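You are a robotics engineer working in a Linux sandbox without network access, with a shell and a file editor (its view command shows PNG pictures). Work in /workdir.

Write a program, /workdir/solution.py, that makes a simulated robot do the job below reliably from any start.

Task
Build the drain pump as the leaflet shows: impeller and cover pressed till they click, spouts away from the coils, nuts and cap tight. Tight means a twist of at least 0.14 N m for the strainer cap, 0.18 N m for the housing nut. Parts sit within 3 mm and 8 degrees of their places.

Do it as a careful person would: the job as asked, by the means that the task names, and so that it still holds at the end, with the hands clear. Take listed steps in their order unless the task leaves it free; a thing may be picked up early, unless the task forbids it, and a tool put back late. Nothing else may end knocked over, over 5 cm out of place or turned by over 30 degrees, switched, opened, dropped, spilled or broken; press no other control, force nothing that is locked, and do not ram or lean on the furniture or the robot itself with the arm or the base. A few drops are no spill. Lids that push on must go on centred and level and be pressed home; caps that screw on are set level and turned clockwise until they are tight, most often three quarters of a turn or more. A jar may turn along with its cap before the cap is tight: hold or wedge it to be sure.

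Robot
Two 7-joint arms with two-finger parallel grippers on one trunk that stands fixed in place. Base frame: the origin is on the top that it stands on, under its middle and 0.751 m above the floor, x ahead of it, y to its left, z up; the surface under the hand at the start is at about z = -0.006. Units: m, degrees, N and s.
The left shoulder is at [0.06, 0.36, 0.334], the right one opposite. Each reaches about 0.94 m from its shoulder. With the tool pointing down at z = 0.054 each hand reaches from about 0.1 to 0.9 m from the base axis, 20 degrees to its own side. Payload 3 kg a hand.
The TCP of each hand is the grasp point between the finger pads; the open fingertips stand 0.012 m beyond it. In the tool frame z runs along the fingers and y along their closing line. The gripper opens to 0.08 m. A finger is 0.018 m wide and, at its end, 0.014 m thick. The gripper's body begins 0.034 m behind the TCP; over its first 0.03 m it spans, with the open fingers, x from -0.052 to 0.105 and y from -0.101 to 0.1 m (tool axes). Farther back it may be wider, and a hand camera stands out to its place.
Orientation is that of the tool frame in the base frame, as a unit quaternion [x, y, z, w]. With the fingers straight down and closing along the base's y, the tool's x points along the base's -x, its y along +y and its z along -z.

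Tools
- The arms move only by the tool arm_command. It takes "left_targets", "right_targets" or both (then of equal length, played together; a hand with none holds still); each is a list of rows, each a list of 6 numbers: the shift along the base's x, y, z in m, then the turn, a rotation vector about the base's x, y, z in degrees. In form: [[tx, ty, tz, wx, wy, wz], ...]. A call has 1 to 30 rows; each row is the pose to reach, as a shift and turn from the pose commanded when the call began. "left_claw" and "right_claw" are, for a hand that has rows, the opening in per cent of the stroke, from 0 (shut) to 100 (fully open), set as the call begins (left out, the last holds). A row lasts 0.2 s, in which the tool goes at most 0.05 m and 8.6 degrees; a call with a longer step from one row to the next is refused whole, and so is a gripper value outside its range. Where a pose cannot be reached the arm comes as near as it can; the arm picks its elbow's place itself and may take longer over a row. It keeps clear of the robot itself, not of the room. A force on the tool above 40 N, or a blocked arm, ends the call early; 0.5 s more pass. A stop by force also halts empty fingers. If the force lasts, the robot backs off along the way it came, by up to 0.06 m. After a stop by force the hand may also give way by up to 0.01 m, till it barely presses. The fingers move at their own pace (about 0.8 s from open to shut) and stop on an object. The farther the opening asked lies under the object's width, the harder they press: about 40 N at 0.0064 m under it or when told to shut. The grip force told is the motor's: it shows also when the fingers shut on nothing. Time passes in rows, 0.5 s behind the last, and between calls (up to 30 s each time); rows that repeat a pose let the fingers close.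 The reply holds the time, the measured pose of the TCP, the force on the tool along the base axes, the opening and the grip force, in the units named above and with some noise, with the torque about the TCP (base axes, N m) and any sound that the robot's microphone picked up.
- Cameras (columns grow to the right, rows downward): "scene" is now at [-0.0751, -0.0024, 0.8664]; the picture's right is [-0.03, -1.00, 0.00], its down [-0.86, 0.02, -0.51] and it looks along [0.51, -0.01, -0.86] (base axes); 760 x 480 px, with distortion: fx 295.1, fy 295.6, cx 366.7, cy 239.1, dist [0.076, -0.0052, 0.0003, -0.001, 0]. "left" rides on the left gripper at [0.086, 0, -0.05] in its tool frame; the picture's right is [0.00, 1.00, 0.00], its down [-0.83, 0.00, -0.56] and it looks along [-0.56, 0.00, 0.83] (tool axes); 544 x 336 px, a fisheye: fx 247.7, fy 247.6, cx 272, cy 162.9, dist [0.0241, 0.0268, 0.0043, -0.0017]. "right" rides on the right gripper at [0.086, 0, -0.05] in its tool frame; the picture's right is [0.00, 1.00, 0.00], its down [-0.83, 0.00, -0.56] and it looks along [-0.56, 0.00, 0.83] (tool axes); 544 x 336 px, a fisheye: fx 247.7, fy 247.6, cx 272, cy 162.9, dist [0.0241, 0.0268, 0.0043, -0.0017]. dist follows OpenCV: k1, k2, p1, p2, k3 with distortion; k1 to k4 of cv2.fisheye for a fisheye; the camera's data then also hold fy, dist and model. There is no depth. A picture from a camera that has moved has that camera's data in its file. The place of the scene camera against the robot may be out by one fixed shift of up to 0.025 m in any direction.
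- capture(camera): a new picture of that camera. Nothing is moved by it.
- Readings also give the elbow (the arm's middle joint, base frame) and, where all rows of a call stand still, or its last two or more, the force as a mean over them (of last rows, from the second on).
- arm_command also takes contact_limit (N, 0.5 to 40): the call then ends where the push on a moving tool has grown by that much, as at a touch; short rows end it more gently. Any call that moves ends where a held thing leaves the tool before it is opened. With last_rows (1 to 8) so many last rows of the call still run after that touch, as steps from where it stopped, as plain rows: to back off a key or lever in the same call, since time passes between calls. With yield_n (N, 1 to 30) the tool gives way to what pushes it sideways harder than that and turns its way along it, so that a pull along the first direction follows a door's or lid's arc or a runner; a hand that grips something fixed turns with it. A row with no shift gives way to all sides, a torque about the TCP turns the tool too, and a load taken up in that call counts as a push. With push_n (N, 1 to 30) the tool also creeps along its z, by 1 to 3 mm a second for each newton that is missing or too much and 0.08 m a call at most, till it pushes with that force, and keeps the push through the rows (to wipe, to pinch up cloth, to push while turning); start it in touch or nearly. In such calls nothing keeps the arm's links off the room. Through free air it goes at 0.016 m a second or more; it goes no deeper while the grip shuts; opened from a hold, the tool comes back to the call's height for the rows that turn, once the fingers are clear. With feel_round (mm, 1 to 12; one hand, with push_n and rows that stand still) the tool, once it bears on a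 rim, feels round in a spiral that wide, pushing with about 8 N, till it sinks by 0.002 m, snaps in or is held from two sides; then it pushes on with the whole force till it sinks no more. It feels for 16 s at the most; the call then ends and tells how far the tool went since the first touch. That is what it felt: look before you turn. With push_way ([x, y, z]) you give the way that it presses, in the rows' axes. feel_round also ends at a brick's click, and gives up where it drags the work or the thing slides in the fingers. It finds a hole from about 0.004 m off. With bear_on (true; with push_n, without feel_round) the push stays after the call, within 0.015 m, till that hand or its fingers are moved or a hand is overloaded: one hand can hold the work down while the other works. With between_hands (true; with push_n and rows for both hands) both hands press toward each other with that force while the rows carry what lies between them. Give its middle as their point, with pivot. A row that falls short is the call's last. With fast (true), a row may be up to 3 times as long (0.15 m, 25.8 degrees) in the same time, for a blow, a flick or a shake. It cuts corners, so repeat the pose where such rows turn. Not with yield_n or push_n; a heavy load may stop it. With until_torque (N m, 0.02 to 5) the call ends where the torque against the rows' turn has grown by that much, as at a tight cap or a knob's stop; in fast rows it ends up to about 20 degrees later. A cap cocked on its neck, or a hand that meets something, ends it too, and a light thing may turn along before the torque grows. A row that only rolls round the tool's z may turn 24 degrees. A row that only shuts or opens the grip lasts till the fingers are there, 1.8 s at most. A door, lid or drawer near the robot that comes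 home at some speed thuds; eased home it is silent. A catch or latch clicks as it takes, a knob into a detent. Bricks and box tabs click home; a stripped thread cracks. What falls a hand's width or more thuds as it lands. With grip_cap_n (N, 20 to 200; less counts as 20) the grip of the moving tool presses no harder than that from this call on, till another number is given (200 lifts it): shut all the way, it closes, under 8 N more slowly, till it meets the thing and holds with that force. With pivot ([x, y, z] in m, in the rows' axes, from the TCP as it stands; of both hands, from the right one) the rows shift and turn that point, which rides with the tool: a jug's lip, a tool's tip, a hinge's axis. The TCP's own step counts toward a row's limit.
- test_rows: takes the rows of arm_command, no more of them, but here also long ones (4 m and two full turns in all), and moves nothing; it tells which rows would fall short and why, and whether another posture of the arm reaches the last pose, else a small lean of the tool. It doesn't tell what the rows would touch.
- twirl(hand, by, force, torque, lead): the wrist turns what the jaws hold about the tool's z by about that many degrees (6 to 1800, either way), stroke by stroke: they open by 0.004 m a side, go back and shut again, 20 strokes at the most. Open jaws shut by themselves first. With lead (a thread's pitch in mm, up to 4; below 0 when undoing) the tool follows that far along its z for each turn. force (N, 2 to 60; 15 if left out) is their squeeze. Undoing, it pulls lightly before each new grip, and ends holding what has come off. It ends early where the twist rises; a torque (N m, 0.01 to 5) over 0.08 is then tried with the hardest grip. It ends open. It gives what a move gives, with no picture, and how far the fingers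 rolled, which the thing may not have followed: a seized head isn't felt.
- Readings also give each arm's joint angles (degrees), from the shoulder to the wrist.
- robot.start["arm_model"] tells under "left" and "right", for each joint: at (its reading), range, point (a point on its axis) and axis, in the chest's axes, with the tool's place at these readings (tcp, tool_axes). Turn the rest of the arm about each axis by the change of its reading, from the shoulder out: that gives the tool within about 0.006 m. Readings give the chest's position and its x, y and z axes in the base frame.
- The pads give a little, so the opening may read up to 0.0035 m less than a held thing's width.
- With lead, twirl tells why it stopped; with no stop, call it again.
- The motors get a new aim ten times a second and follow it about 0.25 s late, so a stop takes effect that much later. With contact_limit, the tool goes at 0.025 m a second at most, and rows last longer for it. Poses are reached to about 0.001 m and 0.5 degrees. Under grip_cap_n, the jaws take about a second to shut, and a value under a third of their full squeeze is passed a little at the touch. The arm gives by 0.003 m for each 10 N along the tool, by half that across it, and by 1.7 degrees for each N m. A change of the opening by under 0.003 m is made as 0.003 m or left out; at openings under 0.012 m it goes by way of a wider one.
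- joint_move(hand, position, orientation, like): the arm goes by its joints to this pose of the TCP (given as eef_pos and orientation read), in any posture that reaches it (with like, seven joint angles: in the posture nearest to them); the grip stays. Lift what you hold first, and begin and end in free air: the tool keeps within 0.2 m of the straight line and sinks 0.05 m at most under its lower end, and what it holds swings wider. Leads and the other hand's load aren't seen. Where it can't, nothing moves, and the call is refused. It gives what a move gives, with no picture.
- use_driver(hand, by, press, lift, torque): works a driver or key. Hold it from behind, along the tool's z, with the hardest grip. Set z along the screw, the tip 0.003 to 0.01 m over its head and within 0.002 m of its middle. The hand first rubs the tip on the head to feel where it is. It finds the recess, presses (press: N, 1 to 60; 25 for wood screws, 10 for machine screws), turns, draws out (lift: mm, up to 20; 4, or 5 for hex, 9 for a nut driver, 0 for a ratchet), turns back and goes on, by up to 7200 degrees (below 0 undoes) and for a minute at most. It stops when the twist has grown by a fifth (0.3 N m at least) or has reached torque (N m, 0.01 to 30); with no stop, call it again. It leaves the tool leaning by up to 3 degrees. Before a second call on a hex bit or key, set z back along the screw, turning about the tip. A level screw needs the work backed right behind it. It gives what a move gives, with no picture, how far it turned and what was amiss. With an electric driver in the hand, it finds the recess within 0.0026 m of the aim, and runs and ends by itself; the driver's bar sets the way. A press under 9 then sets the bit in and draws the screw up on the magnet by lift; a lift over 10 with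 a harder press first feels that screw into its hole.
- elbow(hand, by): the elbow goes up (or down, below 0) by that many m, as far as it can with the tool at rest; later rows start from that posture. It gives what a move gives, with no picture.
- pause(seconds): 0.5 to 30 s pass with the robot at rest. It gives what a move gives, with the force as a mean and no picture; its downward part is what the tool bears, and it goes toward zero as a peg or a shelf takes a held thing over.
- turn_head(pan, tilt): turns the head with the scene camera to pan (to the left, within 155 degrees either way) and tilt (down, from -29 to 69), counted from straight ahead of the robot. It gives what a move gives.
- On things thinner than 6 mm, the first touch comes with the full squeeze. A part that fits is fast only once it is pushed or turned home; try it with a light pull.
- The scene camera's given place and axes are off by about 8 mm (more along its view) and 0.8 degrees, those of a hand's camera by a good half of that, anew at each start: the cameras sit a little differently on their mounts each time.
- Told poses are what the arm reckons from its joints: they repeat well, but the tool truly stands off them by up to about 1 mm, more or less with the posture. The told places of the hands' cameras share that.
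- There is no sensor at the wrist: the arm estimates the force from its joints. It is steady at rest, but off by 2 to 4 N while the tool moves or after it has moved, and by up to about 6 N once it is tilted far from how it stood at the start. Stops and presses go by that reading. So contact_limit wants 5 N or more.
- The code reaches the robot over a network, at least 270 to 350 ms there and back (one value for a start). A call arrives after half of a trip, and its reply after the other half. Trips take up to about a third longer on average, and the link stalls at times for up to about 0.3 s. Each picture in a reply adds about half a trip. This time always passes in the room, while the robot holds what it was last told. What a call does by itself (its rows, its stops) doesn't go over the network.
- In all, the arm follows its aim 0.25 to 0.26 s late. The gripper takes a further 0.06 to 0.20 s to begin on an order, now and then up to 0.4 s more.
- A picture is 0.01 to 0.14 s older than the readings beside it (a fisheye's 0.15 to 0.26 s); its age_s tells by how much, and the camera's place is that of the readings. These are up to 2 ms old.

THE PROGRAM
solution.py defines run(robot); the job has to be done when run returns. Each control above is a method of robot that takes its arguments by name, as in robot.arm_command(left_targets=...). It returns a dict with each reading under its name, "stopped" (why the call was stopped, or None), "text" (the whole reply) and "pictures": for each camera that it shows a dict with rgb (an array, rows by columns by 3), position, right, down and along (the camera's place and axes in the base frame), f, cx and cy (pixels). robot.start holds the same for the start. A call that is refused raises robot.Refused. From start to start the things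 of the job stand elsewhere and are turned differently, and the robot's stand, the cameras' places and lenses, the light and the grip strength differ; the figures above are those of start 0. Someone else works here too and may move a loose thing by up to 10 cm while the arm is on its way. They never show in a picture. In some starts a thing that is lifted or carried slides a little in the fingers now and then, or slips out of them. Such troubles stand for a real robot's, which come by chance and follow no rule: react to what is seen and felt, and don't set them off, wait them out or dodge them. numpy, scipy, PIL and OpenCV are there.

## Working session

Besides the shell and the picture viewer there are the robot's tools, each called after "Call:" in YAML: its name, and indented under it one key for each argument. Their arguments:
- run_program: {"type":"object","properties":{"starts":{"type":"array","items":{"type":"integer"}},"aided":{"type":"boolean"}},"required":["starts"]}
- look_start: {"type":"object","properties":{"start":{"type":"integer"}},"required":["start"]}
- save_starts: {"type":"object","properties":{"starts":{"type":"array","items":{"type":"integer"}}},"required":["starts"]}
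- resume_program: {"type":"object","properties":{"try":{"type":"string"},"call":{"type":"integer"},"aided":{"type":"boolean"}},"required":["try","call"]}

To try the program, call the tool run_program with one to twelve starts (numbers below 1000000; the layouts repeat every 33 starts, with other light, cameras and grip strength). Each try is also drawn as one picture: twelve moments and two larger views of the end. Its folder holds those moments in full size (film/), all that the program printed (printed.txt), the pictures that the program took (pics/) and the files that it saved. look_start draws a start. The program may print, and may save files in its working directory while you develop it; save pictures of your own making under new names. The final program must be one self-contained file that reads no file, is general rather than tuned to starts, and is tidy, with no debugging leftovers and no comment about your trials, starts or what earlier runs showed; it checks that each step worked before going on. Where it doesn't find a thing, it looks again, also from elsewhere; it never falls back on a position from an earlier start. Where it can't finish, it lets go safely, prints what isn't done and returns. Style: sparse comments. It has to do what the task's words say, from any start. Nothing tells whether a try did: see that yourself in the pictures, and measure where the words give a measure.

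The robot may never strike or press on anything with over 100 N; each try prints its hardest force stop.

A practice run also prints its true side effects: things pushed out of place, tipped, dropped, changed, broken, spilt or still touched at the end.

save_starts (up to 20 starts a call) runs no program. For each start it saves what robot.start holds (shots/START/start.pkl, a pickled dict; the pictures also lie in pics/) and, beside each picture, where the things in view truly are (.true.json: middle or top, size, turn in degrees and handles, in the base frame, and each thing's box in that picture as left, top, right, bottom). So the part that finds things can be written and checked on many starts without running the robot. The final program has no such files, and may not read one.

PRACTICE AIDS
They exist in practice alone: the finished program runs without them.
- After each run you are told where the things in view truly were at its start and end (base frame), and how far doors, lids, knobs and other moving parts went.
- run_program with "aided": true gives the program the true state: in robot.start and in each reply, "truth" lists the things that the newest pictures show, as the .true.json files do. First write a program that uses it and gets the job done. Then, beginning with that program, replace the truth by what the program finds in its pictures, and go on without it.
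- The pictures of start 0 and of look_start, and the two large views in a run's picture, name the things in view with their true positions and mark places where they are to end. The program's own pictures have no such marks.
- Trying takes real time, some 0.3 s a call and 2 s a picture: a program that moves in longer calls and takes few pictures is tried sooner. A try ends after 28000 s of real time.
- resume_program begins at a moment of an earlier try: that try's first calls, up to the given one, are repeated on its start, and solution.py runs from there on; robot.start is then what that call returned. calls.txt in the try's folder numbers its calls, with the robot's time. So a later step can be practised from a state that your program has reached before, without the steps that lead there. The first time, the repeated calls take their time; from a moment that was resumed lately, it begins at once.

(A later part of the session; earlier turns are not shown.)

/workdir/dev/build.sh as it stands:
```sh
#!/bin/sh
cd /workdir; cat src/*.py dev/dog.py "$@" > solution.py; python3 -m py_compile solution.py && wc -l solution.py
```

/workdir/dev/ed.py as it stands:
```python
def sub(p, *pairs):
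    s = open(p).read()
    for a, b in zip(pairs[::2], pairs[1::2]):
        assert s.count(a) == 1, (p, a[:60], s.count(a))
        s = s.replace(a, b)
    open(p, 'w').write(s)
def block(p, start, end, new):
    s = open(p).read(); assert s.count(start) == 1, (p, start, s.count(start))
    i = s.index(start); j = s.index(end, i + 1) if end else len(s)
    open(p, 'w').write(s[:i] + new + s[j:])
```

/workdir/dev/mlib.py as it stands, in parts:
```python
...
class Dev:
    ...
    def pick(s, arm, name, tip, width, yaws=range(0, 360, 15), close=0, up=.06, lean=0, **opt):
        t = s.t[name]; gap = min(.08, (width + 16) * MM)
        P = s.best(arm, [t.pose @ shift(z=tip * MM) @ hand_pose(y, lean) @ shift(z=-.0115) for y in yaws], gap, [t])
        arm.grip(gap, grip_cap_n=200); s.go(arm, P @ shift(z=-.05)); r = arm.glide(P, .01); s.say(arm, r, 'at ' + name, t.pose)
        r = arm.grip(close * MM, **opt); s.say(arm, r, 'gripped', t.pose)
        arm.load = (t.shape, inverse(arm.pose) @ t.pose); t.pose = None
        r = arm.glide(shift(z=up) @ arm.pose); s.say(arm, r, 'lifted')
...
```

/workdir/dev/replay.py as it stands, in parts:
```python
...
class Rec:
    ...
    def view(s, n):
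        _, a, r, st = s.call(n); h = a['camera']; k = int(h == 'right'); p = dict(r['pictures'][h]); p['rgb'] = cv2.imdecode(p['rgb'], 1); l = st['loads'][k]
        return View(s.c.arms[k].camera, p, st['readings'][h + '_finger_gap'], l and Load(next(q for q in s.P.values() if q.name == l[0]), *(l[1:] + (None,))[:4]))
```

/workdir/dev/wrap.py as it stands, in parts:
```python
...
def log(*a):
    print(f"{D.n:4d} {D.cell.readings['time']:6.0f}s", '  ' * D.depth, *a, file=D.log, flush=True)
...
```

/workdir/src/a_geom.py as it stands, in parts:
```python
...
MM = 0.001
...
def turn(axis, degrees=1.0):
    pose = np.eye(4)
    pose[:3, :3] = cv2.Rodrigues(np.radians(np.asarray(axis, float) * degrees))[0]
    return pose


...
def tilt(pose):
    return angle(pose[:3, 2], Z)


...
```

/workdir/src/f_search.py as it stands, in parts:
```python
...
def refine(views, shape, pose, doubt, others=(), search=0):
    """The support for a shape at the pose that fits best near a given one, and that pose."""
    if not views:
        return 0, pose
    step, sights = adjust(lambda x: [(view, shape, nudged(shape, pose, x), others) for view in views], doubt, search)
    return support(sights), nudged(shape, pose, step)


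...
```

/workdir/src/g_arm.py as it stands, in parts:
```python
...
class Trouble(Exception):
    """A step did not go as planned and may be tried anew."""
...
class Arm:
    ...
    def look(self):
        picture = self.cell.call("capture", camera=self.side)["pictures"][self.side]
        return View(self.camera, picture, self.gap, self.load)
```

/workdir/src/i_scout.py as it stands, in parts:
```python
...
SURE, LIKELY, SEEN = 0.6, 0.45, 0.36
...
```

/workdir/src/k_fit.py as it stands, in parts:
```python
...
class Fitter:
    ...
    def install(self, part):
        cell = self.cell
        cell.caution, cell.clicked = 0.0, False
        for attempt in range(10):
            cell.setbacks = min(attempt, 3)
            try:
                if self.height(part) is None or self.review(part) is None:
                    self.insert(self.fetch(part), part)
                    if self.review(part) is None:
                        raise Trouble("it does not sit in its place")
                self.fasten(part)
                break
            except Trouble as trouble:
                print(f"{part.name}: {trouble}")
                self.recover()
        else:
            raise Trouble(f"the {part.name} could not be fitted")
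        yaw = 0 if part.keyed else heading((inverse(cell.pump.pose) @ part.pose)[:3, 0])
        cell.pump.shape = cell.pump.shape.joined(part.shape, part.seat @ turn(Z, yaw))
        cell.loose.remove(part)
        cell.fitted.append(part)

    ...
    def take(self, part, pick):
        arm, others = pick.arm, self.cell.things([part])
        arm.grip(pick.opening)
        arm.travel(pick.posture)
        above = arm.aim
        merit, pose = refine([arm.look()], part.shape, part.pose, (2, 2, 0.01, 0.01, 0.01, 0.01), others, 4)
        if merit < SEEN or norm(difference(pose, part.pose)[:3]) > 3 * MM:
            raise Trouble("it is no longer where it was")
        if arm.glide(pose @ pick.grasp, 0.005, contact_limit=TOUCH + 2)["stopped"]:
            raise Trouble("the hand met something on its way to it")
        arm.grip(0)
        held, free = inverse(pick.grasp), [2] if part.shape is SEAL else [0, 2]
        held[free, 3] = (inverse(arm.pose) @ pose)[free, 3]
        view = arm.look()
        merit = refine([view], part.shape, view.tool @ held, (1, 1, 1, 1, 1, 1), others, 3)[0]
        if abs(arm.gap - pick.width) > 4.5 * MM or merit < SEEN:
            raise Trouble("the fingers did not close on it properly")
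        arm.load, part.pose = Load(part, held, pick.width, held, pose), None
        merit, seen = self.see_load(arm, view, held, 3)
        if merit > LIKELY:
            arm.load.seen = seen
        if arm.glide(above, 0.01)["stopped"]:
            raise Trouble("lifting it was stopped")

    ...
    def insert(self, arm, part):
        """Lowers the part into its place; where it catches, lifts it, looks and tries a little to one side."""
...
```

```bash
cd /workdir && python3 - <<'EOF'
import glob,re
for f in sorted(glob.glob('runs/0*/log.txt')):
    L=open(f).read().splitlines(); t0=None; part=None; takes=0; out=[]
    for l in L:
        m=re.match(r'\s*(\d+)\s+(\d+)s',l)
        if not m: continue
        t=int(m[2])
        if '========' in l: part=l.split('========')[1]
        if 'refine take' in l: t0=t
        if 'take ->' in l: takes+=1
        if 'held thing left' in l and 'TROUBLE' not in l:
            at=re.search(r'at (\[.*?\])',l); out.append(f'{part} call {m[1]} +{t-(t0 or 0)}s {at[1] if at else "joint"}')
    if out: print(f.split('/')[1], takes, out)
EOF
ls -d runs/0*/log.txt | wc -l; cat src/f_search.py
```

```text
027_start63 8 [' second housing nut call 437 +4s [219.7  35.   88.3]']
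030_start70 8 [' second housing nut call 402 +4s joint']
032_start131 11 [' second housing nut call 430 +2s [140.5 -56.5  61.1]']
033_start101 13 [' rotor call 100 +8s [442.  271.3 160.6]', ' rotor call 131 +9s [435.1 -44.1  18.6]', ' housing call 327 +6s joint']
033_start105 4 [' rotor call 93 +2s [369.3 383.7 103.9]', ' seal call 249 +2s [ -0.86   0.39 121.34]']
033_start109 11 [' bearing call 129 +4s joint', ' housing call 260 +3s [325.1  21.1 122.5]']
033_start121 15 [' rotor call 98 +4s joint', ' terminal cover call 770 +2s [269.5  12.6  63.8]']
033_start130 11 [' strainer call 543 +6s joint']
033_start137 14 [' rotor call 139 +8s [204.6  23.9 119.8]', ' rotor call 181 +4s [168.3  -1.2  61.7]']
54
# ---------------------------------------------------------------- finding things

TONES = np.array([[1 / 3, 1, 0.5], [1 / 3, 0, -1], [1 / 3, -1, 0.5]], np.float32)
FLAT_ON_TABLE, LOOSE = (5, 5, 0.01, 0.01, 0.01, 3), (3, 3, 2, 5, 5, 5)
TONE_SPREAD = np.array([0.35, 0.2, 0.1], np.float32)


class Mosaic:
    """The table from above, pieced together from views, as brightness, warmth and redness against the bare top."""

    STEP = 2.5 * MM

    def __init__(self, views, height, others=()):
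        rows, columns = np.mgrid[-0.06:0.7:self.STEP, -0.78:0.78:self.STEP]
        self.points = np.stack([rows, columns, np.full_like(rows, height)], axis=-1)
        total, weights = np.zeros_like(self.points), np.full_like(rows, 1e-9)
        for view in views:
            pixels = view.pixels(self.points)
            weight = unit(view.pose[:3, 3] - self.points)[..., 2] ** 12 * sample(view.openness(others), pixels)
            total, weights = total + weight[..., None] * np.log(sample(view.image, pixels) + 4), weights + weight
        self.seen = weights > 1e-3
        nearest = ndimage.distance_transform_edt(~self.seen, return_distances=False, return_indices=True)
        tone = (total / weights[..., None] @ TONES)[tuple(nearest)].astype(np.float32)
        bare = [ndimage.percentile_filter(tone[4::8, 4::8, k], share, 15) for k, share in enumerate((65, 20, 50))]
        self.tone = tone - cv2.resize(cv2.blur(np.dstack(bare), (3, 3)), tone.shape[1::-1])
        self.grain = oriented(self.tone / TONE_SPREAD, 0.2) * self.seen[..., None]
        patches = ndimage.label(self.seen & (self.mean(norm(self.grain), 6 * MM) < 0.1))[0]
        even = np.argwhere(((patches > 0) & (np.bincount(patches.ravel())[patches] * self.STEP ** 2 > 0.02)).T)
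        outline = [cv2.convexHull(even.astype(np.int32))] if len(even) else []
        self.top = cv2.fillPoly(np.zeros(rows.shape, np.uint8), outline, 1) > 0
        for corners in outlines(others, flat=True):
            cv2.polylines(self.grain, [cv2.convexHull(self.cells(corners)[:, ::-1].copy())], True, (0, 0), 4)

    def cells(self, points):
        return np.round((points - self.points[0, 0])[..., :2] / self.STEP).astype(np.int32)

    def grid(self, radius):
        reach = int(radius / self.STEP)
        return np.moveaxis(np.mgrid[-reach:reach + 1, -reach:reach + 1], 0, -1) * self.STEP

    def mean(self, image, radius):
        disc = norm(self.grid(radius)) <= radius
        return cv2.filter2D(image.astype(np.float32), -1, disc / disc.sum())

    def peaks(self, score, apart, count):
        score, found = np.where(self.seen, score, 0), []
        while len(found) < count and score.max() > 0:
            found.append(np.unravel_index(score.argmax(), score.shape))
            score[norm(self.points - self.points[found[-1]]) < apart] = 0
        return found

    def spots(self, tone, radius, count):
        """The likeliest places of a thing of some tone and size: it has sharp edges all round, unlike a shadow."""
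        outline = self.mean(norm(self.grain), radius + 4 * MM) - norm(self.mean(self.grain, radius + 4 * MM))
        likeness = np.exp(-0.5 * norm((self.tone - tone) / TONE_SPREAD) ** 2)
        score = self.mean(likeness, radius) - 0.7 * self.mean(likeness, radius + 16 * MM)
        score *= np.maximum(outline - 0.03, 0) * self.top * self.mean(self.seen, 0.06)
        return [self.points[at] for at in self.peaks(score, radius + 0.012, count)]

    def oblongs(self, image, half, rim, yaws, count):
        """Poses of the rectangles that stand out most from a rim round them."""
        grid, scores = self.grid(norm(half) + rim), []
        for yaw in yaws:
            out = np.abs(grid @ turn(Z, yaw)[:2, :2]) - half
            inside, around = (out < 0).all(-1), (out < rim).all(-1) & (out >= 0).any(-1)
            scores.append(cv2.filter2D(image.astype(np.float32), -1, inside / inside.sum() - around / around.sum()))
        scores = np.dstack(scores)
        return [placed(turn(Z, yaws[scores[at].argmax()]), self.points[at])
                for at in self.peaks(scores.max(-1), max(1.5 * min(half), 0.03), count)]


def best_views(views, point, count):
    """The views that have a point nearest and clear of the fingers."""
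    clear = [view for view in views
             if view.camera.covers(pixel := view.pixels(point)) and 15 < pixel[1] < FINGER_ROW]
    return sorted(clear, key=lambda view: norm(view.pose[:3, 3] - point))[:count]


def best(trials):
    return max(trials, key=lambda trial: trial[0])


def sweep(views, shape, pose, moves, others):
    """How much of the pictures' edges a shape explains at the best of some shifts of a pose, and that pose."""
    middle, score = apply(pose, shape.middle), np.zeros(len(moves))
    for view in views:
        sight = Sight(view, shape, pose, others, most=300)
        if len(sight.rows):
            at, across = sight.project(pose)
            grain = sample(view.grain, (view.pixels(middle + moves) - view.pixels(middle))[:, None] + at)
            score += grain.reshape(len(moves), -1) @ (doubled(across) * sight.trust[:, None]).ravel()
            score -= 0.25 * sight.trust.sum()
    return score.max(), shift(*moves[score.argmax()]) @ pose


def shifts(radius, heights=(0, BOARD_HEIGHT / 2, BOARD_HEIGHT)):
    span = np.arange(-radius, radius + MM, 2 * MM)
    return np.array(list(itertools.product(span, span, heights)))


def nudged(shape, pose, step):
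    """A pose shifted by mm and turned by degrees about the shape's middle."""
    about = shift(*shape.middle)
    return stepped(pose @ about, step * POSE_UNITS) @ inverse(about)


def refine(views, shape, pose, doubt, others=(), search=0):
    """The support for a shape at the pose that fits best near a given one, and that pose."""
    if not views:
        return 0, pose
    step, sights = adjust(lambda x: [(view, shape, nudged(shape, pose, x), others) for view in views], doubt, search)
    return support(sights), nudged(shape, pose, step)


def climb(views, shape, pose, others):
    """Tips, turns and shifts a shape for as long as it then explains more edges."""
    moves = shifts(4 * MM + 0.08 * shape.reach, (-3 * MM, 0, 3 * MM))
    found = sweep(views, shape, pose, moves, others)
    for size in (12, 9, 5, 3):
        turns = [turn(Z, a + 10 * size)[:3, 0] for a in range(0, 360, 60)] + [Z / 2, -Z / 2]
        poses = [nudged(shape, found[1], np.r_[0, 0, 0, size * axis]) for axis in turns]
        found = best([found] + [sweep(views, shape, pose, moves, others) for pose in poses])
    return found[1]


def footing(shape, pose):
    """The point of the ground under the middle of a resting shape."""
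    return np.r_[apply(pose, shape.middle)[:2], apply(pose, shape.points)[:, 2].min()]


def identify(views, shape, attitudes, spot, moves, others):
    """Like refine, for a shape that rests within some shifts of a spot, close to one of some attitudes."""
    poses = [shift(*(spot - footing(shape, attitude))) @ attitude for attitude in attitudes]
    rough, fits = best(sweep(views, shape, pose, moves, others) for pose in poses)[1], []
    for start in (rough, climb(views, shape, rough, others)):
        merit, pose = refine(views, shape, start, LOOSE, others)
        sunk = spot[2] - apply(pose, shape.points)[:, 2].min()
        fits.append((merit - 20 * max(sunk - 8 * MM, 0), pose))
    return best(fits)
```

```bash
cd /workdir && python3 - <<'EOF'
import sys; sys.path.insert(0,'dev')
from ed import sub
sub('src/k_fit.py',
"""        view = arm.look()
        merit = refine([view], part.shape, view.tool @ held, (1, 1, 1, 1, 1, 1), others, 3)[0]
        if abs(arm.gap - pick.width) > 4.5 * MM or merit < SEEN:
            raise Trouble("the fingers did not close on it properly")
""",
"""        view = arm.look()
        ways = [turn(Z, twist) @ held for twist in ((0, -7, 7, -14, 14) if tilt(pose) > 45 else (0,))]
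        held = next((way for way in ways if refine([view], part.shape, view.tool @ way, [1] * 6, others, 3)[0] > SEEN),
                    None)
        if held is None or abs(arm.gap - pick.width) > 4.5 * MM:
            raise Trouble("the fingers did not close on it properly")
""",
"for attempt in range(10):","for attempt in range(14):")
EOF
dev/build.sh dev/wrap.py; cat dev/dog.py
```

```text
2127 solution.py
import signal
def _bark(*a): raise SystemExit('WATCHDOG')
def watchdog(seconds):
    signal.signal(signal.SIGALRM, _bark); signal.alarm(seconds)
watchdog(900)
```

Call:
run_program:
  starts: [132,135,139,147,148,149,152,155,156,157,160,161]
  aided: true

```text
start 132: the program ran to its end; ended at 1503 s after 699 calls; force stops 0; side effects: none; picture: runs/037_start132/film.png
truly, at the start (base frame, m): pump motor middle [0.321, -0.039, 0.039], turned 139.0 degrees; magnet rotor middle [0.473, 0.107, 0.032], turned -44.0 degrees; brass bearing middle [0.466, 0.203, 0.005], turned -80.0 degrees; red pump seal middle [0.293, 0.247, 0.012], turned 161.0 degrees; pump housing middle [0.479, -0.358, 0.046], turned 176.0 degrees; blue strainer middle [0.365, 0.334, 0.024], turned -137.0 degrees; white impeller middle [0.292, 0.336, 0.008], turned -48.0 degrees; strainer cap middle [0.248, -0.237, 0.022], turned -149.0 degrees; housing nut middle [0.326, -0.342, 0.018], turned 44.0 degrees; housing nut middle [0.335, -0.392, 0.018], turned 117.0 degrees; yellow terminal cover middle [0.217, 0.261, 0.016], turned 63.0 degrees; pump leaflet middle [0.625, -0.056, 0.132], turned -86.0 degrees; rotor board middle [0.32, 0.216, 0.009], turned -87.0 degrees; housing board middle [0.351, -0.296, 0.003], turned -88.0 degrees
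truly, at the end (base frame, m): pump motor middle [0.321, -0.038, 0.039], turned 139.0 degrees; pump housing middle [0.303, -0.06, 0.098], turned 139.0 degrees; strainer cap middle [0.314, -0.047, 0.14], turned 156.0 degrees; housing nut middle [0.36, -0.088, 0.076], turned -1.0 degrees; housing nut middle [0.266, -0.006, 0.076], turned -31.0 degrees; yellow terminal cover middle [0.353, -0.001, 0.053], turned 138.0 degrees
bearing: the arm did not arrive: stopped (left hand): the held thing left the tool; the commanded pose is now the measured one

start 135: the program ran to its end; ended at 1478 s after 714 calls; force stops 0; side effects: none; picture: runs/037_start135/film.png
truly, at the start (base frame, m): pump motor middle [0.367, -0.224, 0.037], turned -124.0 degrees; magnet rotor middle [0.156, 0.036, 0.03], turned -68.0 degrees; brass bearing middle [0.4, 0.081, 0.011], turned -15.0 degrees; red pump seal middle [0.281, 0.018, 0.009], turned -93.0 degrees; pump housing middle [0.343, -0.553, 0.044], turned 87.0 degrees; blue strainer middle [0.231, 0.173, 0.022], turned -36.0 degrees; white impeller middle [0.406, -0.069, 0.006], turned -176.0 degrees; strainer cap middle [0.224, -0.378, 0.019], turned 99.0 degrees; housing nut middle [0.165, -0.516, 0.008], turned 121.0 degrees; housing nut middle [0.184, -0.461, 0.008], turned -9.0 degrees; yellow terminal cover middle [0.227, 0.103, 0.014], turned -163.0 degrees; pump leaflet middle [0.604, -0.144, 0.129], turned -85.0 degrees
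truly, at the end (base frame, m): pump motor middle [0.366, -0.227, 0.037], turned -125.0 degrees; pump housing middle [0.391, -0.244, 0.096], turned -125.0 degrees; strainer cap middle [0.377, -0.234, 0.137], turned -170.0 degrees; housing nut middle [0.412, -0.184, 0.074], turned -177.0 degrees; housing nut middle [0.341, -0.285, 0.074], turned 29.0 degrees; yellow terminal cover middle [0.327, -0.199, 0.05], turned 56.0 degrees
impeller: it is no longer where it was

start 139: the program ran to its end; ended at 1477 s after 670 calls; force stops 0; side effects: none; picture: runs/037_start139/film.png
truly, at the start (base frame, m): pump motor middle [0.274, 0.051, 0.032], turned 13.0 degrees; magnet rotor middle [0.2, 0.434, 0.025], turned -126.0 degrees; brass bearing middle [0.349, 0.225, 0.006], turned 31.0 degrees; red pump seal middle [0.349, 0.356, 0.004], turned 26.0 degrees; pump housing middle [0.412, -0.26, 0.039], turned 142.0 degrees; blue strainer middle [0.355, 0.28, 0.025], turned -88.0 degrees; white impeller middle [0.457, 0.198, 0.001], turned -48.0 degrees; strainer cap middle [0.272, -0.108, 0.014], turned 121.0 degrees; housing nut middle [0.261, -0.283, 0.011], turned -29.0 degrees; housing nut middle [0.197, -0.306, 0.003], turned -106.0 degrees; yellow terminal cover middle [0.283, 0.302, 0.009], turned -104.0 degrees; pump leaflet middle [0.615, 0.144, 0.125], turned -84.0 degrees; rotor board middle [0.316, 0.312, 0.002], turned -88.0 degrees; housing board middle [0.336, -0.198, -0.004], turned -88.0 degrees
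truly, at the end (base frame, m): pump motor middle [0.274, 0.052, 0.032], turned 12.0 degrees; pump housing middle [0.269, 0.08, 0.091], turned 12.0 degrees; strainer cap middle [0.273, 0.063, 0.132], turned 104.0 degrees; housing nut middle [0.211, 0.051, 0.069], turned -108.0 degrees; housing nut middle [0.332, 0.076, 0.069], turned -138.0 degrees; yellow terminal cover middle [0.284, 0.004, 0.045], turned -170.0 degrees

start 147: the program ran to its end; ended at 1780 s after 635 calls; force stops 0; side effects: dp nut0 on the floor; picture: runs/037_start147/film.png
truly, at the start (base frame, m): pump motor middle [0.293, 0.063, 0.035], turned -78.0 degrees; magnet rotor middle [0.205, 0.228, 0.028], turned -119.0 degrees; brass bearing middle [0.472, 0.354, 0.009], turned 41.0 degrees; red pump seal middle [0.25, 0.435, 0.004], turned -84.0 degrees; pump housing middle [0.324, -0.312, 0.042], turned -126.0 degrees; blue strainer middle [0.319, 0.241, 0.028], turned -60.0 degrees; white impeller middle [0.437, 0.213, 0.012], turned 172.0 degrees; strainer cap middle [0.369, -0.174, 0.018], turned 28.0 degrees; housing nut middle [0.067, -0.163, 0.006], turned -46.0 degrees; housing nut middle [0.147, -0.196, 0.006], turned 148.0 degrees; yellow terminal cover middle [0.279, 0.315, 0.012], turned -145.0 degrees; pump leaflet middle [0.611, -0.042, 0.128], turned -96.0 degrees; rotor board middle [0.35, 0.308, 0.005], turned -95.0 degrees
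truly, at the end (base frame, m): pump motor middle [0.293, 0.063, 0.035], turned -78.0 degrees; magnet rotor middle [-0.042, -0.148, 0.005], turned -48.0 degrees; brass bearing middle [0.472, 0.354, 0.009], turned 41.0 degrees; red pump seal middle [0.25, 0.435, 0.004], turned -84.0 degrees; pump housing middle [0.324, -0.312, 0.042], turned -126.0 degrees; blue strainer middle [0.319, 0.241, 0.028], turned -60.0 degrees; white impeller middle [0.437, 0.213, 0.012], turned 172.0 degrees; strainer cap middle [0.369, -0.174, 0.018], turned 28.0 degrees; housing nut middle [-0.345, -0.458, -0.739], turned 112.0 degrees; housing nut middle [0.147, -0.196, 0.006], turned 148.0 degrees; yellow terminal cover middle [0.279, 0.315, 0.012], turned -145.0 degrees
rotor: the arm did not arrive: stopped in row 7 (right hand): the held thing left the tool; the commanded pose is now the measured one
rotor: the fingers did not close on it properly
rotor: lifting it was stopped
rotor: the arm did not arrive: stopped (right hand): the held thing left the tool; the commanded pose is now the measured one
rotor: it is no longer where it was
rotor: the arm did not arrive: stopped in row 16 (left hand): the held thing left the tool; the commanded pose is now the measured one
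rotor: no arm can take it
rotor: no arm can take it
rotor: no arm can take it
rotor: no arm can take it
rotor: no arm can take it
rotor: no arm can take it
rotor: no arm can take it
rotor: no arm can take it
Stopped: the rotor could not be fitted. Not done: rotor, bearing, impeller, seal, housing, first housing nut, second housing nut, strainer, strainer cap, terminal cover.

start 148: the program ran to its end; ended at 1542 s after 730 calls; force stops 0; side effects: none; picture: runs/037_start148/film.png
truly, at the start (base frame, m): pump motor middle [0.331, -0.216, 0.039], turned 176.0 degrees; magnet rotor middle [0.357, -0.059, 0.04], turned -54.0 degrees; brass bearing middle [0.26, 0.138, 0.005], turned 155.0 degrees; red pump seal middle [0.234, 0.023, 0.011], turned 167.0 degrees; pump housing middle [0.37, -0.568, 0.046], turned 75.0 degrees; blue strainer middle [0.385, 0.011, 0.032], turned 22.0 degrees; white impeller middle [0.131, 0.107, 0.013], turned -18.0 degrees; strainer cap middle [0.24, -0.436, 0.021], turned -84.0 degrees; housing nut middle [0.166, -0.562, 0.01], turned -18.0 degrees; housing nut middle [0.191, -0.618, 0.01], turned 110.0 degrees; yellow terminal cover middle [0.19, 0.096, 0.016], turned 131.0 degrees; pump leaflet middle [0.554, -0.157, 0.131], turned -81.0 degrees; housing board middle [0.306, -0.49, 0.003], turned -84.0 degrees; rotor board middle [0.265, 0.014, 0.009], turned -86.0 degrees
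truly, at the end (base frame, m): pump motor middle [0.331, -0.216, 0.039], turned 176.0 degrees; pump housing middle [0.329, -0.245, 0.098], turned 175.0 degrees; strainer cap middle [0.33, -0.228, 0.139], turned -51.0 degrees; housing nut middle [0.268, -0.224, 0.076], turned 19.0 degrees; housing nut middle [0.392, -0.233, 0.076], turned -179.0 degrees; yellow terminal cover middle [0.334, -0.168, 0.052], turned 175.0 degrees
housing: the arm did not arrive: stopped (right hand): the held thing left the tool; the commanded pose is now the measured one

start 149: the program ran to its end; ended at 1395 s after 679 calls; force stops 0; side effects: none; picture: runs/037_start149/film.png
truly, at the start (base frame, m): pump motor middle [0.326, 0.116, 0.039], turned 16.0 degrees; magnet rotor middle [0.373, 0.293, 0.04], turned -27.0 degrees; brass bearing middle [0.438, 0.336, 0.013], turned -10.0 degrees; red pump seal middle [0.398, 0.458, 0.009], turned -43.0 degrees; pump housing middle [0.412, -0.112, 0.046], turned -30.0 degrees; blue strainer middle [0.247, 0.326, 0.032], turned 40.0 degrees; white impeller middle [0.24, 0.448, 0.014], turned -129.0 degrees; strainer cap middle [0.218, -0.045, 0.02], turned 110.0 degrees; housing nut middle [0.21, -0.221, 0.018], turned 41.0 degrees; housing nut middle [0.153, -0.134, 0.01], turned 23.0 degrees; yellow terminal cover middle [0.323, 0.484, 0.008], turned 8.0 degrees; pump leaflet middle [0.625, 0.213, 0.132], turned -90.0 degrees; rotor board middle [0.359, 0.349, 0.009], turned -96.0 degrees; housing board middle [0.324, -0.137, 0.003], turned -94.0 degrees
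truly, at the end (base frame, m): pump motor middle [0.326, 0.117, 0.039], turned 16.0 degrees; pump housing middle [0.318, 0.145, 0.098], turned 16.0 degrees; strainer cap middle [0.323, 0.128, 0.14], turned 35.0 degrees; housing nut middle [0.263, 0.111, 0.076], turned -21.0 degrees; housing nut middle [0.382, 0.146, 0.076], turned -4.0 degrees; yellow terminal cover middle [0.339, 0.07, 0.052], turned -164.0 degrees

start 152: the program ran to its end; ended at 1610 s after 759 calls; force stops 0; side effects: none; picture: runs/037_start152/film.png
truly, at the start (base frame, m): pump motor middle [0.346, -0.079, 0.035], turned -174.0 degrees; magnet rotor middle [0.327, 0.054, 0.036], turned 27.0 degrees; brass bearing middle [0.419, 0.142, 0.007], turned -117.0 degrees; red pump seal middle [0.326, 0.159, 0.008], turned 29.0 degrees; pump housing middle [0.445, -0.427, 0.042], turned -81.0 degrees; blue strainer middle [0.146, 0.163, 0.02], turned -13.0 degrees; white impeller middle [0.415, 0.043, 0.012], turned 74.0 degrees; strainer cap middle [0.334, -0.406, 0.018], turned -146.0 degrees; housing nut middle [0.238, -0.462, 0.014], turned 26.0 degrees; housing nut middle [0.256, -0.402, 0.014], turned -55.0 degrees; yellow terminal cover middle [0.213, 0.243, 0.004], turned 77.0 degrees; pump leaflet middle [0.604, -0.039, 0.128], turned -81.0 degrees; housing board middle [0.332, -0.391, -0.001], turned -81.0 degrees
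truly, at the end (base frame, m): pump motor middle [0.347, -0.084, 0.035], turned -180.0 degrees; pump housing middle [0.348, -0.114, 0.094], turned -180.0 degrees; strainer cap middle [0.348, -0.097, 0.136], turned -160.0 degrees; housing nut middle [0.409, -0.096, 0.072], turned 44.0 degrees; housing nut middle [0.285, -0.097, 0.072], turned 103.0 degrees; yellow terminal cover middle [0.347, -0.035, 0.048], turned 0.0 degrees
terminal cover: the hand met something on its way to it

start 155: the program ran to its end; ended at 782 s after 276 calls; force stops 0; side effects: none; picture: runs/037_start155/film.png
truly, at the start (base frame, m): pump motor middle [0.337, 0.069, 0.036], turned -95.0 degrees; magnet rotor middle [0.398, 0.261, 0.037], turned 12.0 degrees; brass bearing middle [0.386, 0.325, 0.01], turned 95.0 degrees; red pump seal middle [0.316, 0.398, 0.009], turned -126.0 degrees; pump housing middle [0.472, -0.141, 0.042], turned 87.0 degrees; blue strainer middle [0.394, 0.387, 0.029], turned -140.0 degrees; white impeller middle [0.313, 0.263, 0.013], turned 54.0 degrees; strainer cap middle [0.261, -0.097, 0.019], turned 82.0 degrees; housing nut middle [0.183, -0.213, 0.007], turned 163.0 degrees; housing nut middle [0.26, -0.255, 0.015], turned 170.0 degrees; yellow terminal cover middle [0.243, 0.332, 0.013], turned 126.0 degrees; pump leaflet middle [0.641, 0.038, 0.129], turned -84.0 degrees; rotor board middle [0.293, 0.316, 0.006], turned -98.0 degrees; housing board middle [0.343, -0.177, 0.0], turned -87.0 degrees
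truly, at the end (base frame, m): pump motor middle [0.337, 0.069, 0.036], turned -95.0 degrees; magnet rotor middle [0.398, 0.261, 0.037], turned 12.0 degrees; brass bearing middle [0.386, 0.325, 0.01], turned 95.0 degrees; red pump seal middle [0.316, 0.398, 0.009], turned -126.0 degrees; pump housing middle [0.472, -0.141, 0.042], turned 87.0 degrees; blue strainer middle [0.394, 0.387, 0.029], turned -140.0 degrees; white impeller middle [0.313, 0.263, 0.013], turned 54.0 degrees; strainer cap middle [0.261, -0.097, 0.019], turned 82.0 degrees; housing nut middle [0.183, -0.213, 0.007], turned 163.0 degrees; housing nut middle [0.26, -0.255, 0.015], turned 170.0 degrees; yellow terminal cover middle [0.243, 0.332, 0.013], turned 126.0 degrees
rotor: no arm can take it
rotor: no arm can take it
rotor: no arm can take it
rotor: no arm can take it
rotor: no arm can take it
rotor: no arm can take it
rotor: no arm can take it
rotor: no arm can take it
rotor: no arm can take it
rotor: no arm can take it
rotor: no arm can take it
rotor: no arm can take it
rotor: no arm can take it
rotor: no arm can take it
Stopped: the rotor could not be fitted. Not done: rotor, bearing, impeller, seal, housing, first housing nut, second housing nut, strainer, strainer cap, terminal cover.

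start 156: the program ran to its end; ended at 1503 s after 708 calls; force stops 0; side effects: none; picture: runs/037_start156/film.png
truly, at the start (base frame, m): pump motor middle [0.275, -0.1, 0.034], turned -129.0 degrees; magnet rotor middle [0.412, 0.292, 0.027], turned -109.0 degrees; brass bearing middle [0.161, 0.182, 0.0], turned -73.0 degrees; red pump seal middle [0.2, 0.123, 0.006], turned 84.0 degrees; pump housing middle [0.466, -0.295, 0.04], turned 3.0 degrees; blue strainer middle [0.342, 0.076, 0.027], turned -162.0 degrees; white impeller middle [0.437, 0.068, 0.011], turned 158.0 degrees; strainer cap middle [0.339, -0.312, 0.016], turned -88.0 degrees; housing nut middle [0.241, -0.415, 0.013], turned -88.0 degrees; housing nut middle [0.226, -0.463, 0.005], turned -61.0 degrees; yellow terminal cover middle [0.258, 0.202, 0.011], turned 178.0 degrees; pump leaflet middle [0.642, -0.043, 0.126], turned -83.0 degrees; housing board middle [0.35, -0.359, -0.002], turned -80.0 degrees; rotor board middle [0.318, 0.15, 0.004], turned -88.0 degrees
truly, at the end (base frame, m): pump motor middle [0.272, -0.103, 0.034], turned -131.0 degrees; pump housing middle [0.295, -0.123, 0.093], turned -131.0 degrees; blue strainer middle [0.282, -0.112, 0.12], turned 140.0 degrees; strainer cap middle [0.282, -0.112, 0.134], turned -45.0 degrees; housing nut middle [0.241, -0.158, 0.071], turned 95.0 degrees; housing nut middle [0.323, -0.065, 0.071], turned 2.0 degrees; yellow terminal cover middle [0.236, -0.071, 0.047], turned -131.0 degrees
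second housing nut: the arm cannot go that way

start 157: the program ran to its end; ended at 3109 s after 1099 calls; force stops 0; side effects: dp cap is still touched; picture: runs/037_start157/film.png
truly, at the start (base frame, m): pump motor middle [0.391, 0.216, 0.037], turned -133.0 degrees; magnet rotor middle [0.507, 0.529, 0.038], turned -38.0 degrees; brass bearing middle [0.24, 0.453, 0.003], turned -146.0 degrees; red pump seal middle [0.423, 0.514, 0.009], turned -141.0 degrees; pump housing middle [0.416, -0.195, 0.038], turned -173.0 degrees; blue strainer middle [0.297, 0.381, 0.03], turned -103.0 degrees; white impeller middle [0.507, 0.449, 0.014], turned 65.0 degrees; strainer cap middle [0.252, 0.055, 0.017], turned -136.0 degrees; housing nut middle [0.153, -0.064, 0.008], turned -18.0 degrees; housing nut middle [0.222, -0.116, 0.016], turned 174.0 degrees; yellow terminal cover middle [0.334, 0.543, 0.014], turned 174.0 degrees; pump leaflet middle [0.663, 0.235, 0.13], turned -94.0 degrees; rotor board middle [0.394, 0.446, 0.007], turned -96.0 degrees; housing board middle [0.348, -0.056, 0.001], turned -97.0 degrees
truly, at the end (base frame, m): pump motor middle [0.39, 0.217, 0.037], turned -133.0 degrees; pump housing middle [0.412, 0.197, 0.096], turned -133.0 degrees; blue strainer middle [0.4, 0.209, 0.123], turned -41.0 degrees; strainer cap middle [0.402, 0.21, 0.162], turned 95.0 degrees; housing nut middle [0.442, 0.254, 0.074], turned 34.0 degrees; housing nut middle [0.357, 0.163, 0.074], turned -151.0 degrees; yellow terminal cover middle [0.334, 0.543, 0.014], turned 174.0 degrees; pump leaflet middle [0.663, 0.235, 0.13], turned -94.0 degrees; rotor board middle [0.394, 0.446, 0.007], turned -96.0 degrees; housing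 board middle [0.348, -0.056, 0.001], turned -97.0 degrees
seal: it is not home
first housing nut: it is no longer where it was
strainer cap: the arm did not arrive: stopped (right hand): the held thing left the tool; the commanded pose is now the measured one
strainer cap: it did not go into its place
strainer cap: it did not go into its place
strainer cap: the arm did not arrive: stopped (right hand): the held thing left the tool; the commanded pose is now the measured one
strainer cap: it was stopped above its place
strainer cap: it did not go into its place
strainer cap: it did not go into its place
strainer cap: lifting it was stopped
()
           ~~~~~~~~~~~~^^
    nap()
    ~~~^^
       ~~~~~~~~~~~~~^^^^^^^^^^^^^^^^^^^^
  File "solution.py", line 1998, in _bark
    def _bark(*a): raise SystemExit('WATCHDOG')
                   ^^^^^^^^^^^^^^^^^^^^^^^^^^^^
SystemExit: WATCHDOG

start 160: the program ran to its end; ended at 1399 s after 685 calls; force stops 0; side effects: none; picture: runs/037_start160/film.png
truly, at the start (base frame, m): pump motor middle [0.351, 0.07, 0.035], turned 113.0 degrees; brass bearing middle [0.338, 0.274, 0.009], turned 108.0 degrees; red pump seal middle [0.29, 0.404, 0.005], turned -165.0 degrees; pump housing middle [0.404, -0.177, 0.042], turned -52.0 degrees; blue strainer middle [0.156, 0.247, 0.025], turned 98.0 degrees; white impeller middle [0.431, 0.246, 0.004], turned -50.0 degrees; strainer cap middle [0.203, -0.103, 0.017], turned -7.0 degrees; housing nut middle [0.218, -0.286, 0.014], turned -58.0 degrees; housing nut middle [0.191, -0.193, 0.014], turned -142.0 degrees; yellow terminal cover middle [0.291, 0.294, 0.012], turned 86.0 degrees; pump leaflet middle [0.601, 0.159, 0.128], turned -89.0 degrees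; rotor board middle [0.286, 0.29, 0.005], turned -85.0 degrees; housing board middle [0.31, -0.191, -0.001], turned -88.0 degrees
truly, at the end (base frame, m): pump motor middle [0.351, 0.069, 0.035], turned 113.0 degrees; pump housing middle [0.324, 0.056, 0.094], turned 114.0 degrees; blue strainer middle [0.339, 0.063, 0.121], turned 112.0 degrees; strainer cap middle [0.34, 0.063, 0.136], turned -61.0 degrees; housing nut middle [0.315, 0.121, 0.072], turned -178.0 degrees; housing nut middle [0.364, 0.007, 0.072], turned 154.0 degrees; yellow terminal cover middle [0.395, 0.088, 0.049], turned 114.0 degrees

start 161: the program ran to its end; ended at 1551 s after 742 calls; force stops 0; side effects: none; picture: runs/037_start161/film.png
truly, at the start (base frame, m): pump motor middle [0.311, 0.107, 0.032], turned 5.0 degrees; magnet rotor middle [0.451, 0.502, 0.025], turned 52.0 degrees; brass bearing middle [0.406, 0.387, 0.006], turned 59.0 degrees; red pump seal middle [0.327, 0.468, 0.005], turned 161.0 degrees; pump housing middle [0.391, -0.21, 0.039], turned 136.0 degrees; white impeller middle [0.378, 0.268, 0.007], turned 146.0 degrees; strainer cap middle [0.255, -0.066, 0.015], turned -18.0 degrees; housing nut middle [0.058, -0.087, 0.003], turned 178.0 degrees; housing nut middle [0.054, -0.164, 0.003], turned -32.0 degrees; yellow terminal cover middle [0.279, 0.368, 0.009], turned -122.0 degrees; pump leaflet middle [0.589, 0.169, 0.125], turned -92.0 degrees; rotor board middle [0.312, 0.376, 0.002], turned -95.0 degrees; housing board middle [0.292, -0.12, -0.004], turned -92.0 degrees
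truly, at the end (base frame, m): pump motor middle [0.311, 0.107, 0.032], turned 4.0 degrees; pump housing middle [0.308, 0.137, 0.091], turned 4.0 degrees; strainer cap middle [0.309, 0.12, 0.133], turned -28.0 degrees; housing nut middle [0.372, 0.124, 0.069], turned -177.0 degrees; housing nut middle [0.248, 0.115, 0.069], turned 164.0 degrees; yellow terminal cover middle [0.314, 0.059, 0.046], turned -176.0 degrees
bearing: it is no longer where it was
```

```bash
cd /workdir; sed -n 1,60p runs/037_start155/log.txt | cut -c1-200 | grep -v "follow_pump\|contact_limit': 10"
```

```text
   1      2s    . l 5 [ 0.   0.  97.7  0.   0.   0. ] {} at [563.8 411.7 350.8] F [1.3, 1.0, -1.4] Tz 0.0 gap 0.0799 0.1 
   2      3s    . r 1 [ 0.   0.  17.2  0.   0.   0. ] {} at [539.2  -4.1 349.6] F [0.5, -0.5, -0.2] Tz -0.04 gap 0.0799 0.1 
   7     16s    survey 0
  44     70s    find_pump -> True pump err [-1.68 -1.47 -1.04  0.3 ] [6]
  50     88s      . r 17 [-116.48  -19.25  -32.32   21.2   -54.61  -43.88] {} at [242.2  72.7 136. ] F [3.6, -0.3, 1.2] Tz -0.14 gap 0.0799 0.1 
  53     90s      . r 2 [ 0.14 -0.97 23.84 -0.16 -0.02  0.13] {} at [242.   71.9 160. ] F [3.4, -0.3, 0.5] Tz -0.16 gap 0.0799 0.0 
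  55     96s      . r 20 [  36.89  -88.45  -31.43   28.3    14.97 -106.77] {} at [278.7 -16.1 128.2] F [0.9, 0.1, -0.9] Tz 0.11 gap 0.0799 0.0 
  57    101s      . r 20 [  77.49    2.31   24.66    2.46   27.94 -114.3 ] {} at [ 79.55  15.4  158.74] F [1.0, -0.8, -0.1] Tz -0.13 gap 0.0799 0.1 
  59    103s      . r 3 [ 20.58  -2.11   6.76   1.61   5.76 -13.78] {} at [ 80.25  36.13 164.64] F [-0.9, -1.6, -0.7] Tz -0.12 gap 0.0799 0.0 
  65    114s      . r 18 [-115.96   76.5    23.86    0.      0.     96.  ] {} at [312.  158.  160.1] F [3.2, 0.2, -1.7] Tz 0.0 gap 0.0799 0.1 
  67    115s      . r 2 [  0.01   0.03 -23.86  -0.    -0.     0.  ] {} at [311.8 158.  135.9] F [2.1, 0.5, -0.5] Tz 0.1 gap 0.0799 0.1 
  68    115s    calibrate -> right True [-4.76 -3.09 -0.1  -0.24 -0.5   0.06] pump err [ 0.33  0.39  0.37 -0.22] [40]
  76    141s      . l 20 [ -93.87  -34.56  -30.63   10.21   -0.26 -108.48] {} at [ 15.9  -57.54 136.24] F [2.2, 1.4, -1.9] Tz 0.38 gap 0.0799 0.1 
  78    144s      . l 11 [-27.4  -45.24   4.9   18.47   0.97 -57.43] {} at [264.   12.2 137.2] F [1.6, 1.7, -1.7] Tz 0.36 gap 0.0799 0.0 
  81    147s      . l 2 [ 0.38 -0.63 22.75  0.15 -0.06 -0.04] {} at [263.9  12.8 159.9] F [0.9, 1.3, -3.6] Tz 0.31 gap 0.0799 0.1 
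  83    151s      . l 15 [106.2   65.47   9.32 -24.97  51.83 -21.89] {} at [-10.66  19.97 173.23] F [-0.2, 2.2, -1.9] Tz 0.14 gap 0.0799 0.0 
  90    163s    calibrate -> left True [ 1.55  2.09 -1.1  -0.26 -0.24  0.65] pump err [ 0.1   0.38  0.74 -0.34] [55]
  90    163s    recognise -> seal 3 0.82 err [ 0.01 -0.31  2.34] tilt 2.7/0 yaw -6.0/-126.0 [2]
  90    163s    recognise -> terminal cover 3 0.84 err [-0.16 -0.44  0.85] tilt 0.8/0 yaw 126.5/126.0 [2]
  90    163s    recognise -> bearing 3 0.68 err [-0.32 -0.73  1.86] tilt 2.3/0 yaw -0.0/95.0 [1]
  90    163s    recognise -> strainer 3 0.73 err [ 0.44 -0.14  2.35] tilt 1.4/0 yaw 0.0/-140.0 [3]
  90    163s    recognise -> housing 3 0.66 err [ 0.07 -0.24  0.93] tilt 8.8/9 yaw 86.8/87.0 [17]
  90    163s    recognise -> first housing nut 3 0.75 err [ 0.23 -0.66  1.62] tilt 2.5/0 yaw -6.1/163.0 [2]
  90    163s    recognise -> second housing nut 3 0.84 err [0.58 0.07 1.47] tilt 0.5/0 yaw 0.0/170.0 [1]
  90    163s    recognise -> strainer cap 3 0.79 err [ 0.78 -0.66  0.23] tilt 3.4/0 yaw -0.0/82.0 [2]
  90    163s    recognise -> impeller 3 0.75 err [-0.08  0.06  1.92] tilt 1.3/0 yaw -5.2/54.0 [2]
  90    163s    recognise -> rotor 3 0.31 err [-328.33 -228.18  -31.71] tilt 88.4/0 yaw 87.4/12.0 [5]
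  90    163s    recognise -> rotor 3 0.70 err [-397.34 -213.18   -8.04] tilt 12.7/0 yaw 5.1/12.0 [2]
  90    163s  explore -> 
      rotor err [-397.34 -213.18   -8.04] tilt 12.7/0 yaw 5.1/12.0
      bearing err [-0.32 -0.73  1.86] tilt 2.3/0 yaw -0.0/95.0
      impeller err [-0.08  0.06  1.92] tilt 1.3/0 yaw -5.2/54.0
      seal err [ 0.01 -0.31  2.34] tilt 2.7/0 yaw -6.0/-126.0
      housing err [ 0.07 -0.24  0.93] tilt 8.8/9 yaw 86.8/87.0
      first housing nut err [ 0.23 -0.66  1.62] tilt 2.5/0 yaw -6.1/163.0
      second housing nut err [0.58 0.07 1.47] tilt 0.5/0 yaw 0.0/170.0
      strainer err [ 0.44 -0.14  2.35] tilt 1.4/0 yaw 0.0/-140.0
      strainer cap err [ 0.78 -0.66  0.23] tilt 3.4/0 yaw -0.0/82.0
      terminal cover err [-0.16 -0.44  0.85] tilt 0.8/0 yaw 126.5/126.0 [239]
  90    163s  install ======== rotor
  97    210s      . r 16 [-370.66  222.88  -85.21  -10.02   10.24   42.61] {} at [67.5 82.4 97.3] F [2.4, 1.1, -2.3] Tz 0.16 gap 0.0799 0.0 
 100    213s      . r 7 [ 23.57 -29.85 -22.    -3.73  14.64 -23.86] {} at [91.7 52.8 75.4] F [-0.2, -0.2, -2.1] Tz 0.5 gap 0.0799 0.1 
 103    216s        refine recognise 0.30
 103    216s      recognise -> rotor 3 0.40 err [-385.94 -216.6   -34.12] tilt 111.9/0 yaw -17.0/12.0 [2]
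 103    216s    inspect -> False  [74]
 107    224s    recognise -> rotor 2 0.30 err [-304.47 -222.59   -7.4 ] tilt 177.5/0 yaw 180.0/12.0 [2]
 107    224s      refine recognise 0.39
 107    224s      refine recognise 0.25
 107    224s    recognise -> rotor 2 0.42 err [-215.39 -467.85  -15.36] tilt 22.0/0 yaw 3.1/12.0 [2]
 107    224s    recognise -> rotor 2 0.33 err [-317.79 -246.19  -22.27] tilt 87.1/0 yaw -129.6/12.0 [1]
 107    224s      refine recognise 0.43
 107    224s    recognise -> rotor 2 0.41 err [-293.25 -527.91  -31.75] tilt 94.7/0 yaw 8.9/12.0 [1]
 107    224s      refine recognise 0.28
 107    224s    recognise -> rotor 2 0.48 err [-342.62 -265.33   -0.03] tilt 177.6/0 yaw -174.0/12.0 [2]
 107    224s      refine recognise 0.27
 107    224s    recognise -> rotor 2 0.71 err [-397.43 -336.58  -29.99] tilt 88.3/0 yaw 85.5/12.0 [2]
 118    255s      recognise -> rotor 3 0.17 err [-411.22 -327.83   -7.25] tilt 150.2/0 yaw -177.8/12.0 [1]
 118    255s    inspect -> False  [27]
 118    255s    recognise -> rotor 2 0.25 err [-347.73 -325.41  -11.33] tilt 87.1/0 yaw -167.6/12.0 [1]
 118    255s      refine recognise 0.26
```

```bash
cd /workdir && cat dev/why2.py dev/replay.py; cat dev/track.py
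```

```text
__name__ = 'y'
exec(open('/workdir/dev/why.py').read())
def at(nm, n, key):
    R = Rec(nm); caps = R.caps(0, n)[-3:]; R.at(caps[-1]); p = R.P[key]; V = [R.view(k) for k in caps]
    R.F.scout.look_at = lambda *a, **k: V[:]; R.F.scout.inspect(p, p.pose)
    return R, p
if len(sys.argv) > 3:
    R, p = at(sys.argv[1], int(sys.argv[2]), sys.argv[3]); why(R.F, p)
exec(open('/workdir/dev/load.py').read())
_w = open('/workdir/dev/wrap.py').read(); exec(_w[:_w.index('main = run')])
np.set_printoptions(precision=2, suppress=True, linewidth=200)
class Rec:
    def __init__(s, name): s.d = rec(name); s.calls = s.d['calls']; s.n0 = s.d['n0'] * (s.d['n0'] > 1)
    def call(s, n): return s.calls[n - 1 - s.n0]
    def caps(s, a=0, b=9999): return [i + 1 + s.n0 for i, c in enumerate(s.calls) if c[0] == 'capture' and a <= i + 1 + s.n0 <= b]
    def at(s, n):
        s.F = Fitter(types.SimpleNamespace(start=s.d['start'])); s.c = D.cell = s.F.cell
        s.P = {k.split()[-1] + ('2' if 'second' in k else ''): p for k, p in restore(s.F, s.call(n)[3], s.d['mosaic']).items()}
        s.arm = s.c.arms[s.call(n)[1]['camera'] == 'right']
        return s
    def view(s, n):
        _, a, r, st = s.call(n); h = a['camera']; k = int(h == 'right'); p = dict(r['pictures'][h]); p['rgb'] = cv2.imdecode(p['rgb'], 1); l = st['loads'][k]
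        return View(s.c.arms[k].camera, p, st['readings'][h + '_finger_gap'], l and Load(next(q for q in s.P.values() if q.name == l[0]), *(l[1:] + (None,))[:4]))
exec(open('/workdir/dev/replay.py').read())
R = Rec(sys.argv[1]); last = {}
for i, c in enumerate(R.calls):
    if not isinstance(c[2], dict) or not int(sys.argv[3]) <= i + 1 <= int(sys.argv[4]): continue
    for t in c[2].get('truth') or []:
        if sys.argv[2] in t['name'] and 'board' not in t['name']:
            k = (tuple(t['centre']), t['tilt'])
            if k not in last: print(i + 1, t['centre'], t['yaw'], t['tilt'], end=' | ')
            last[k] = 1
print()
```

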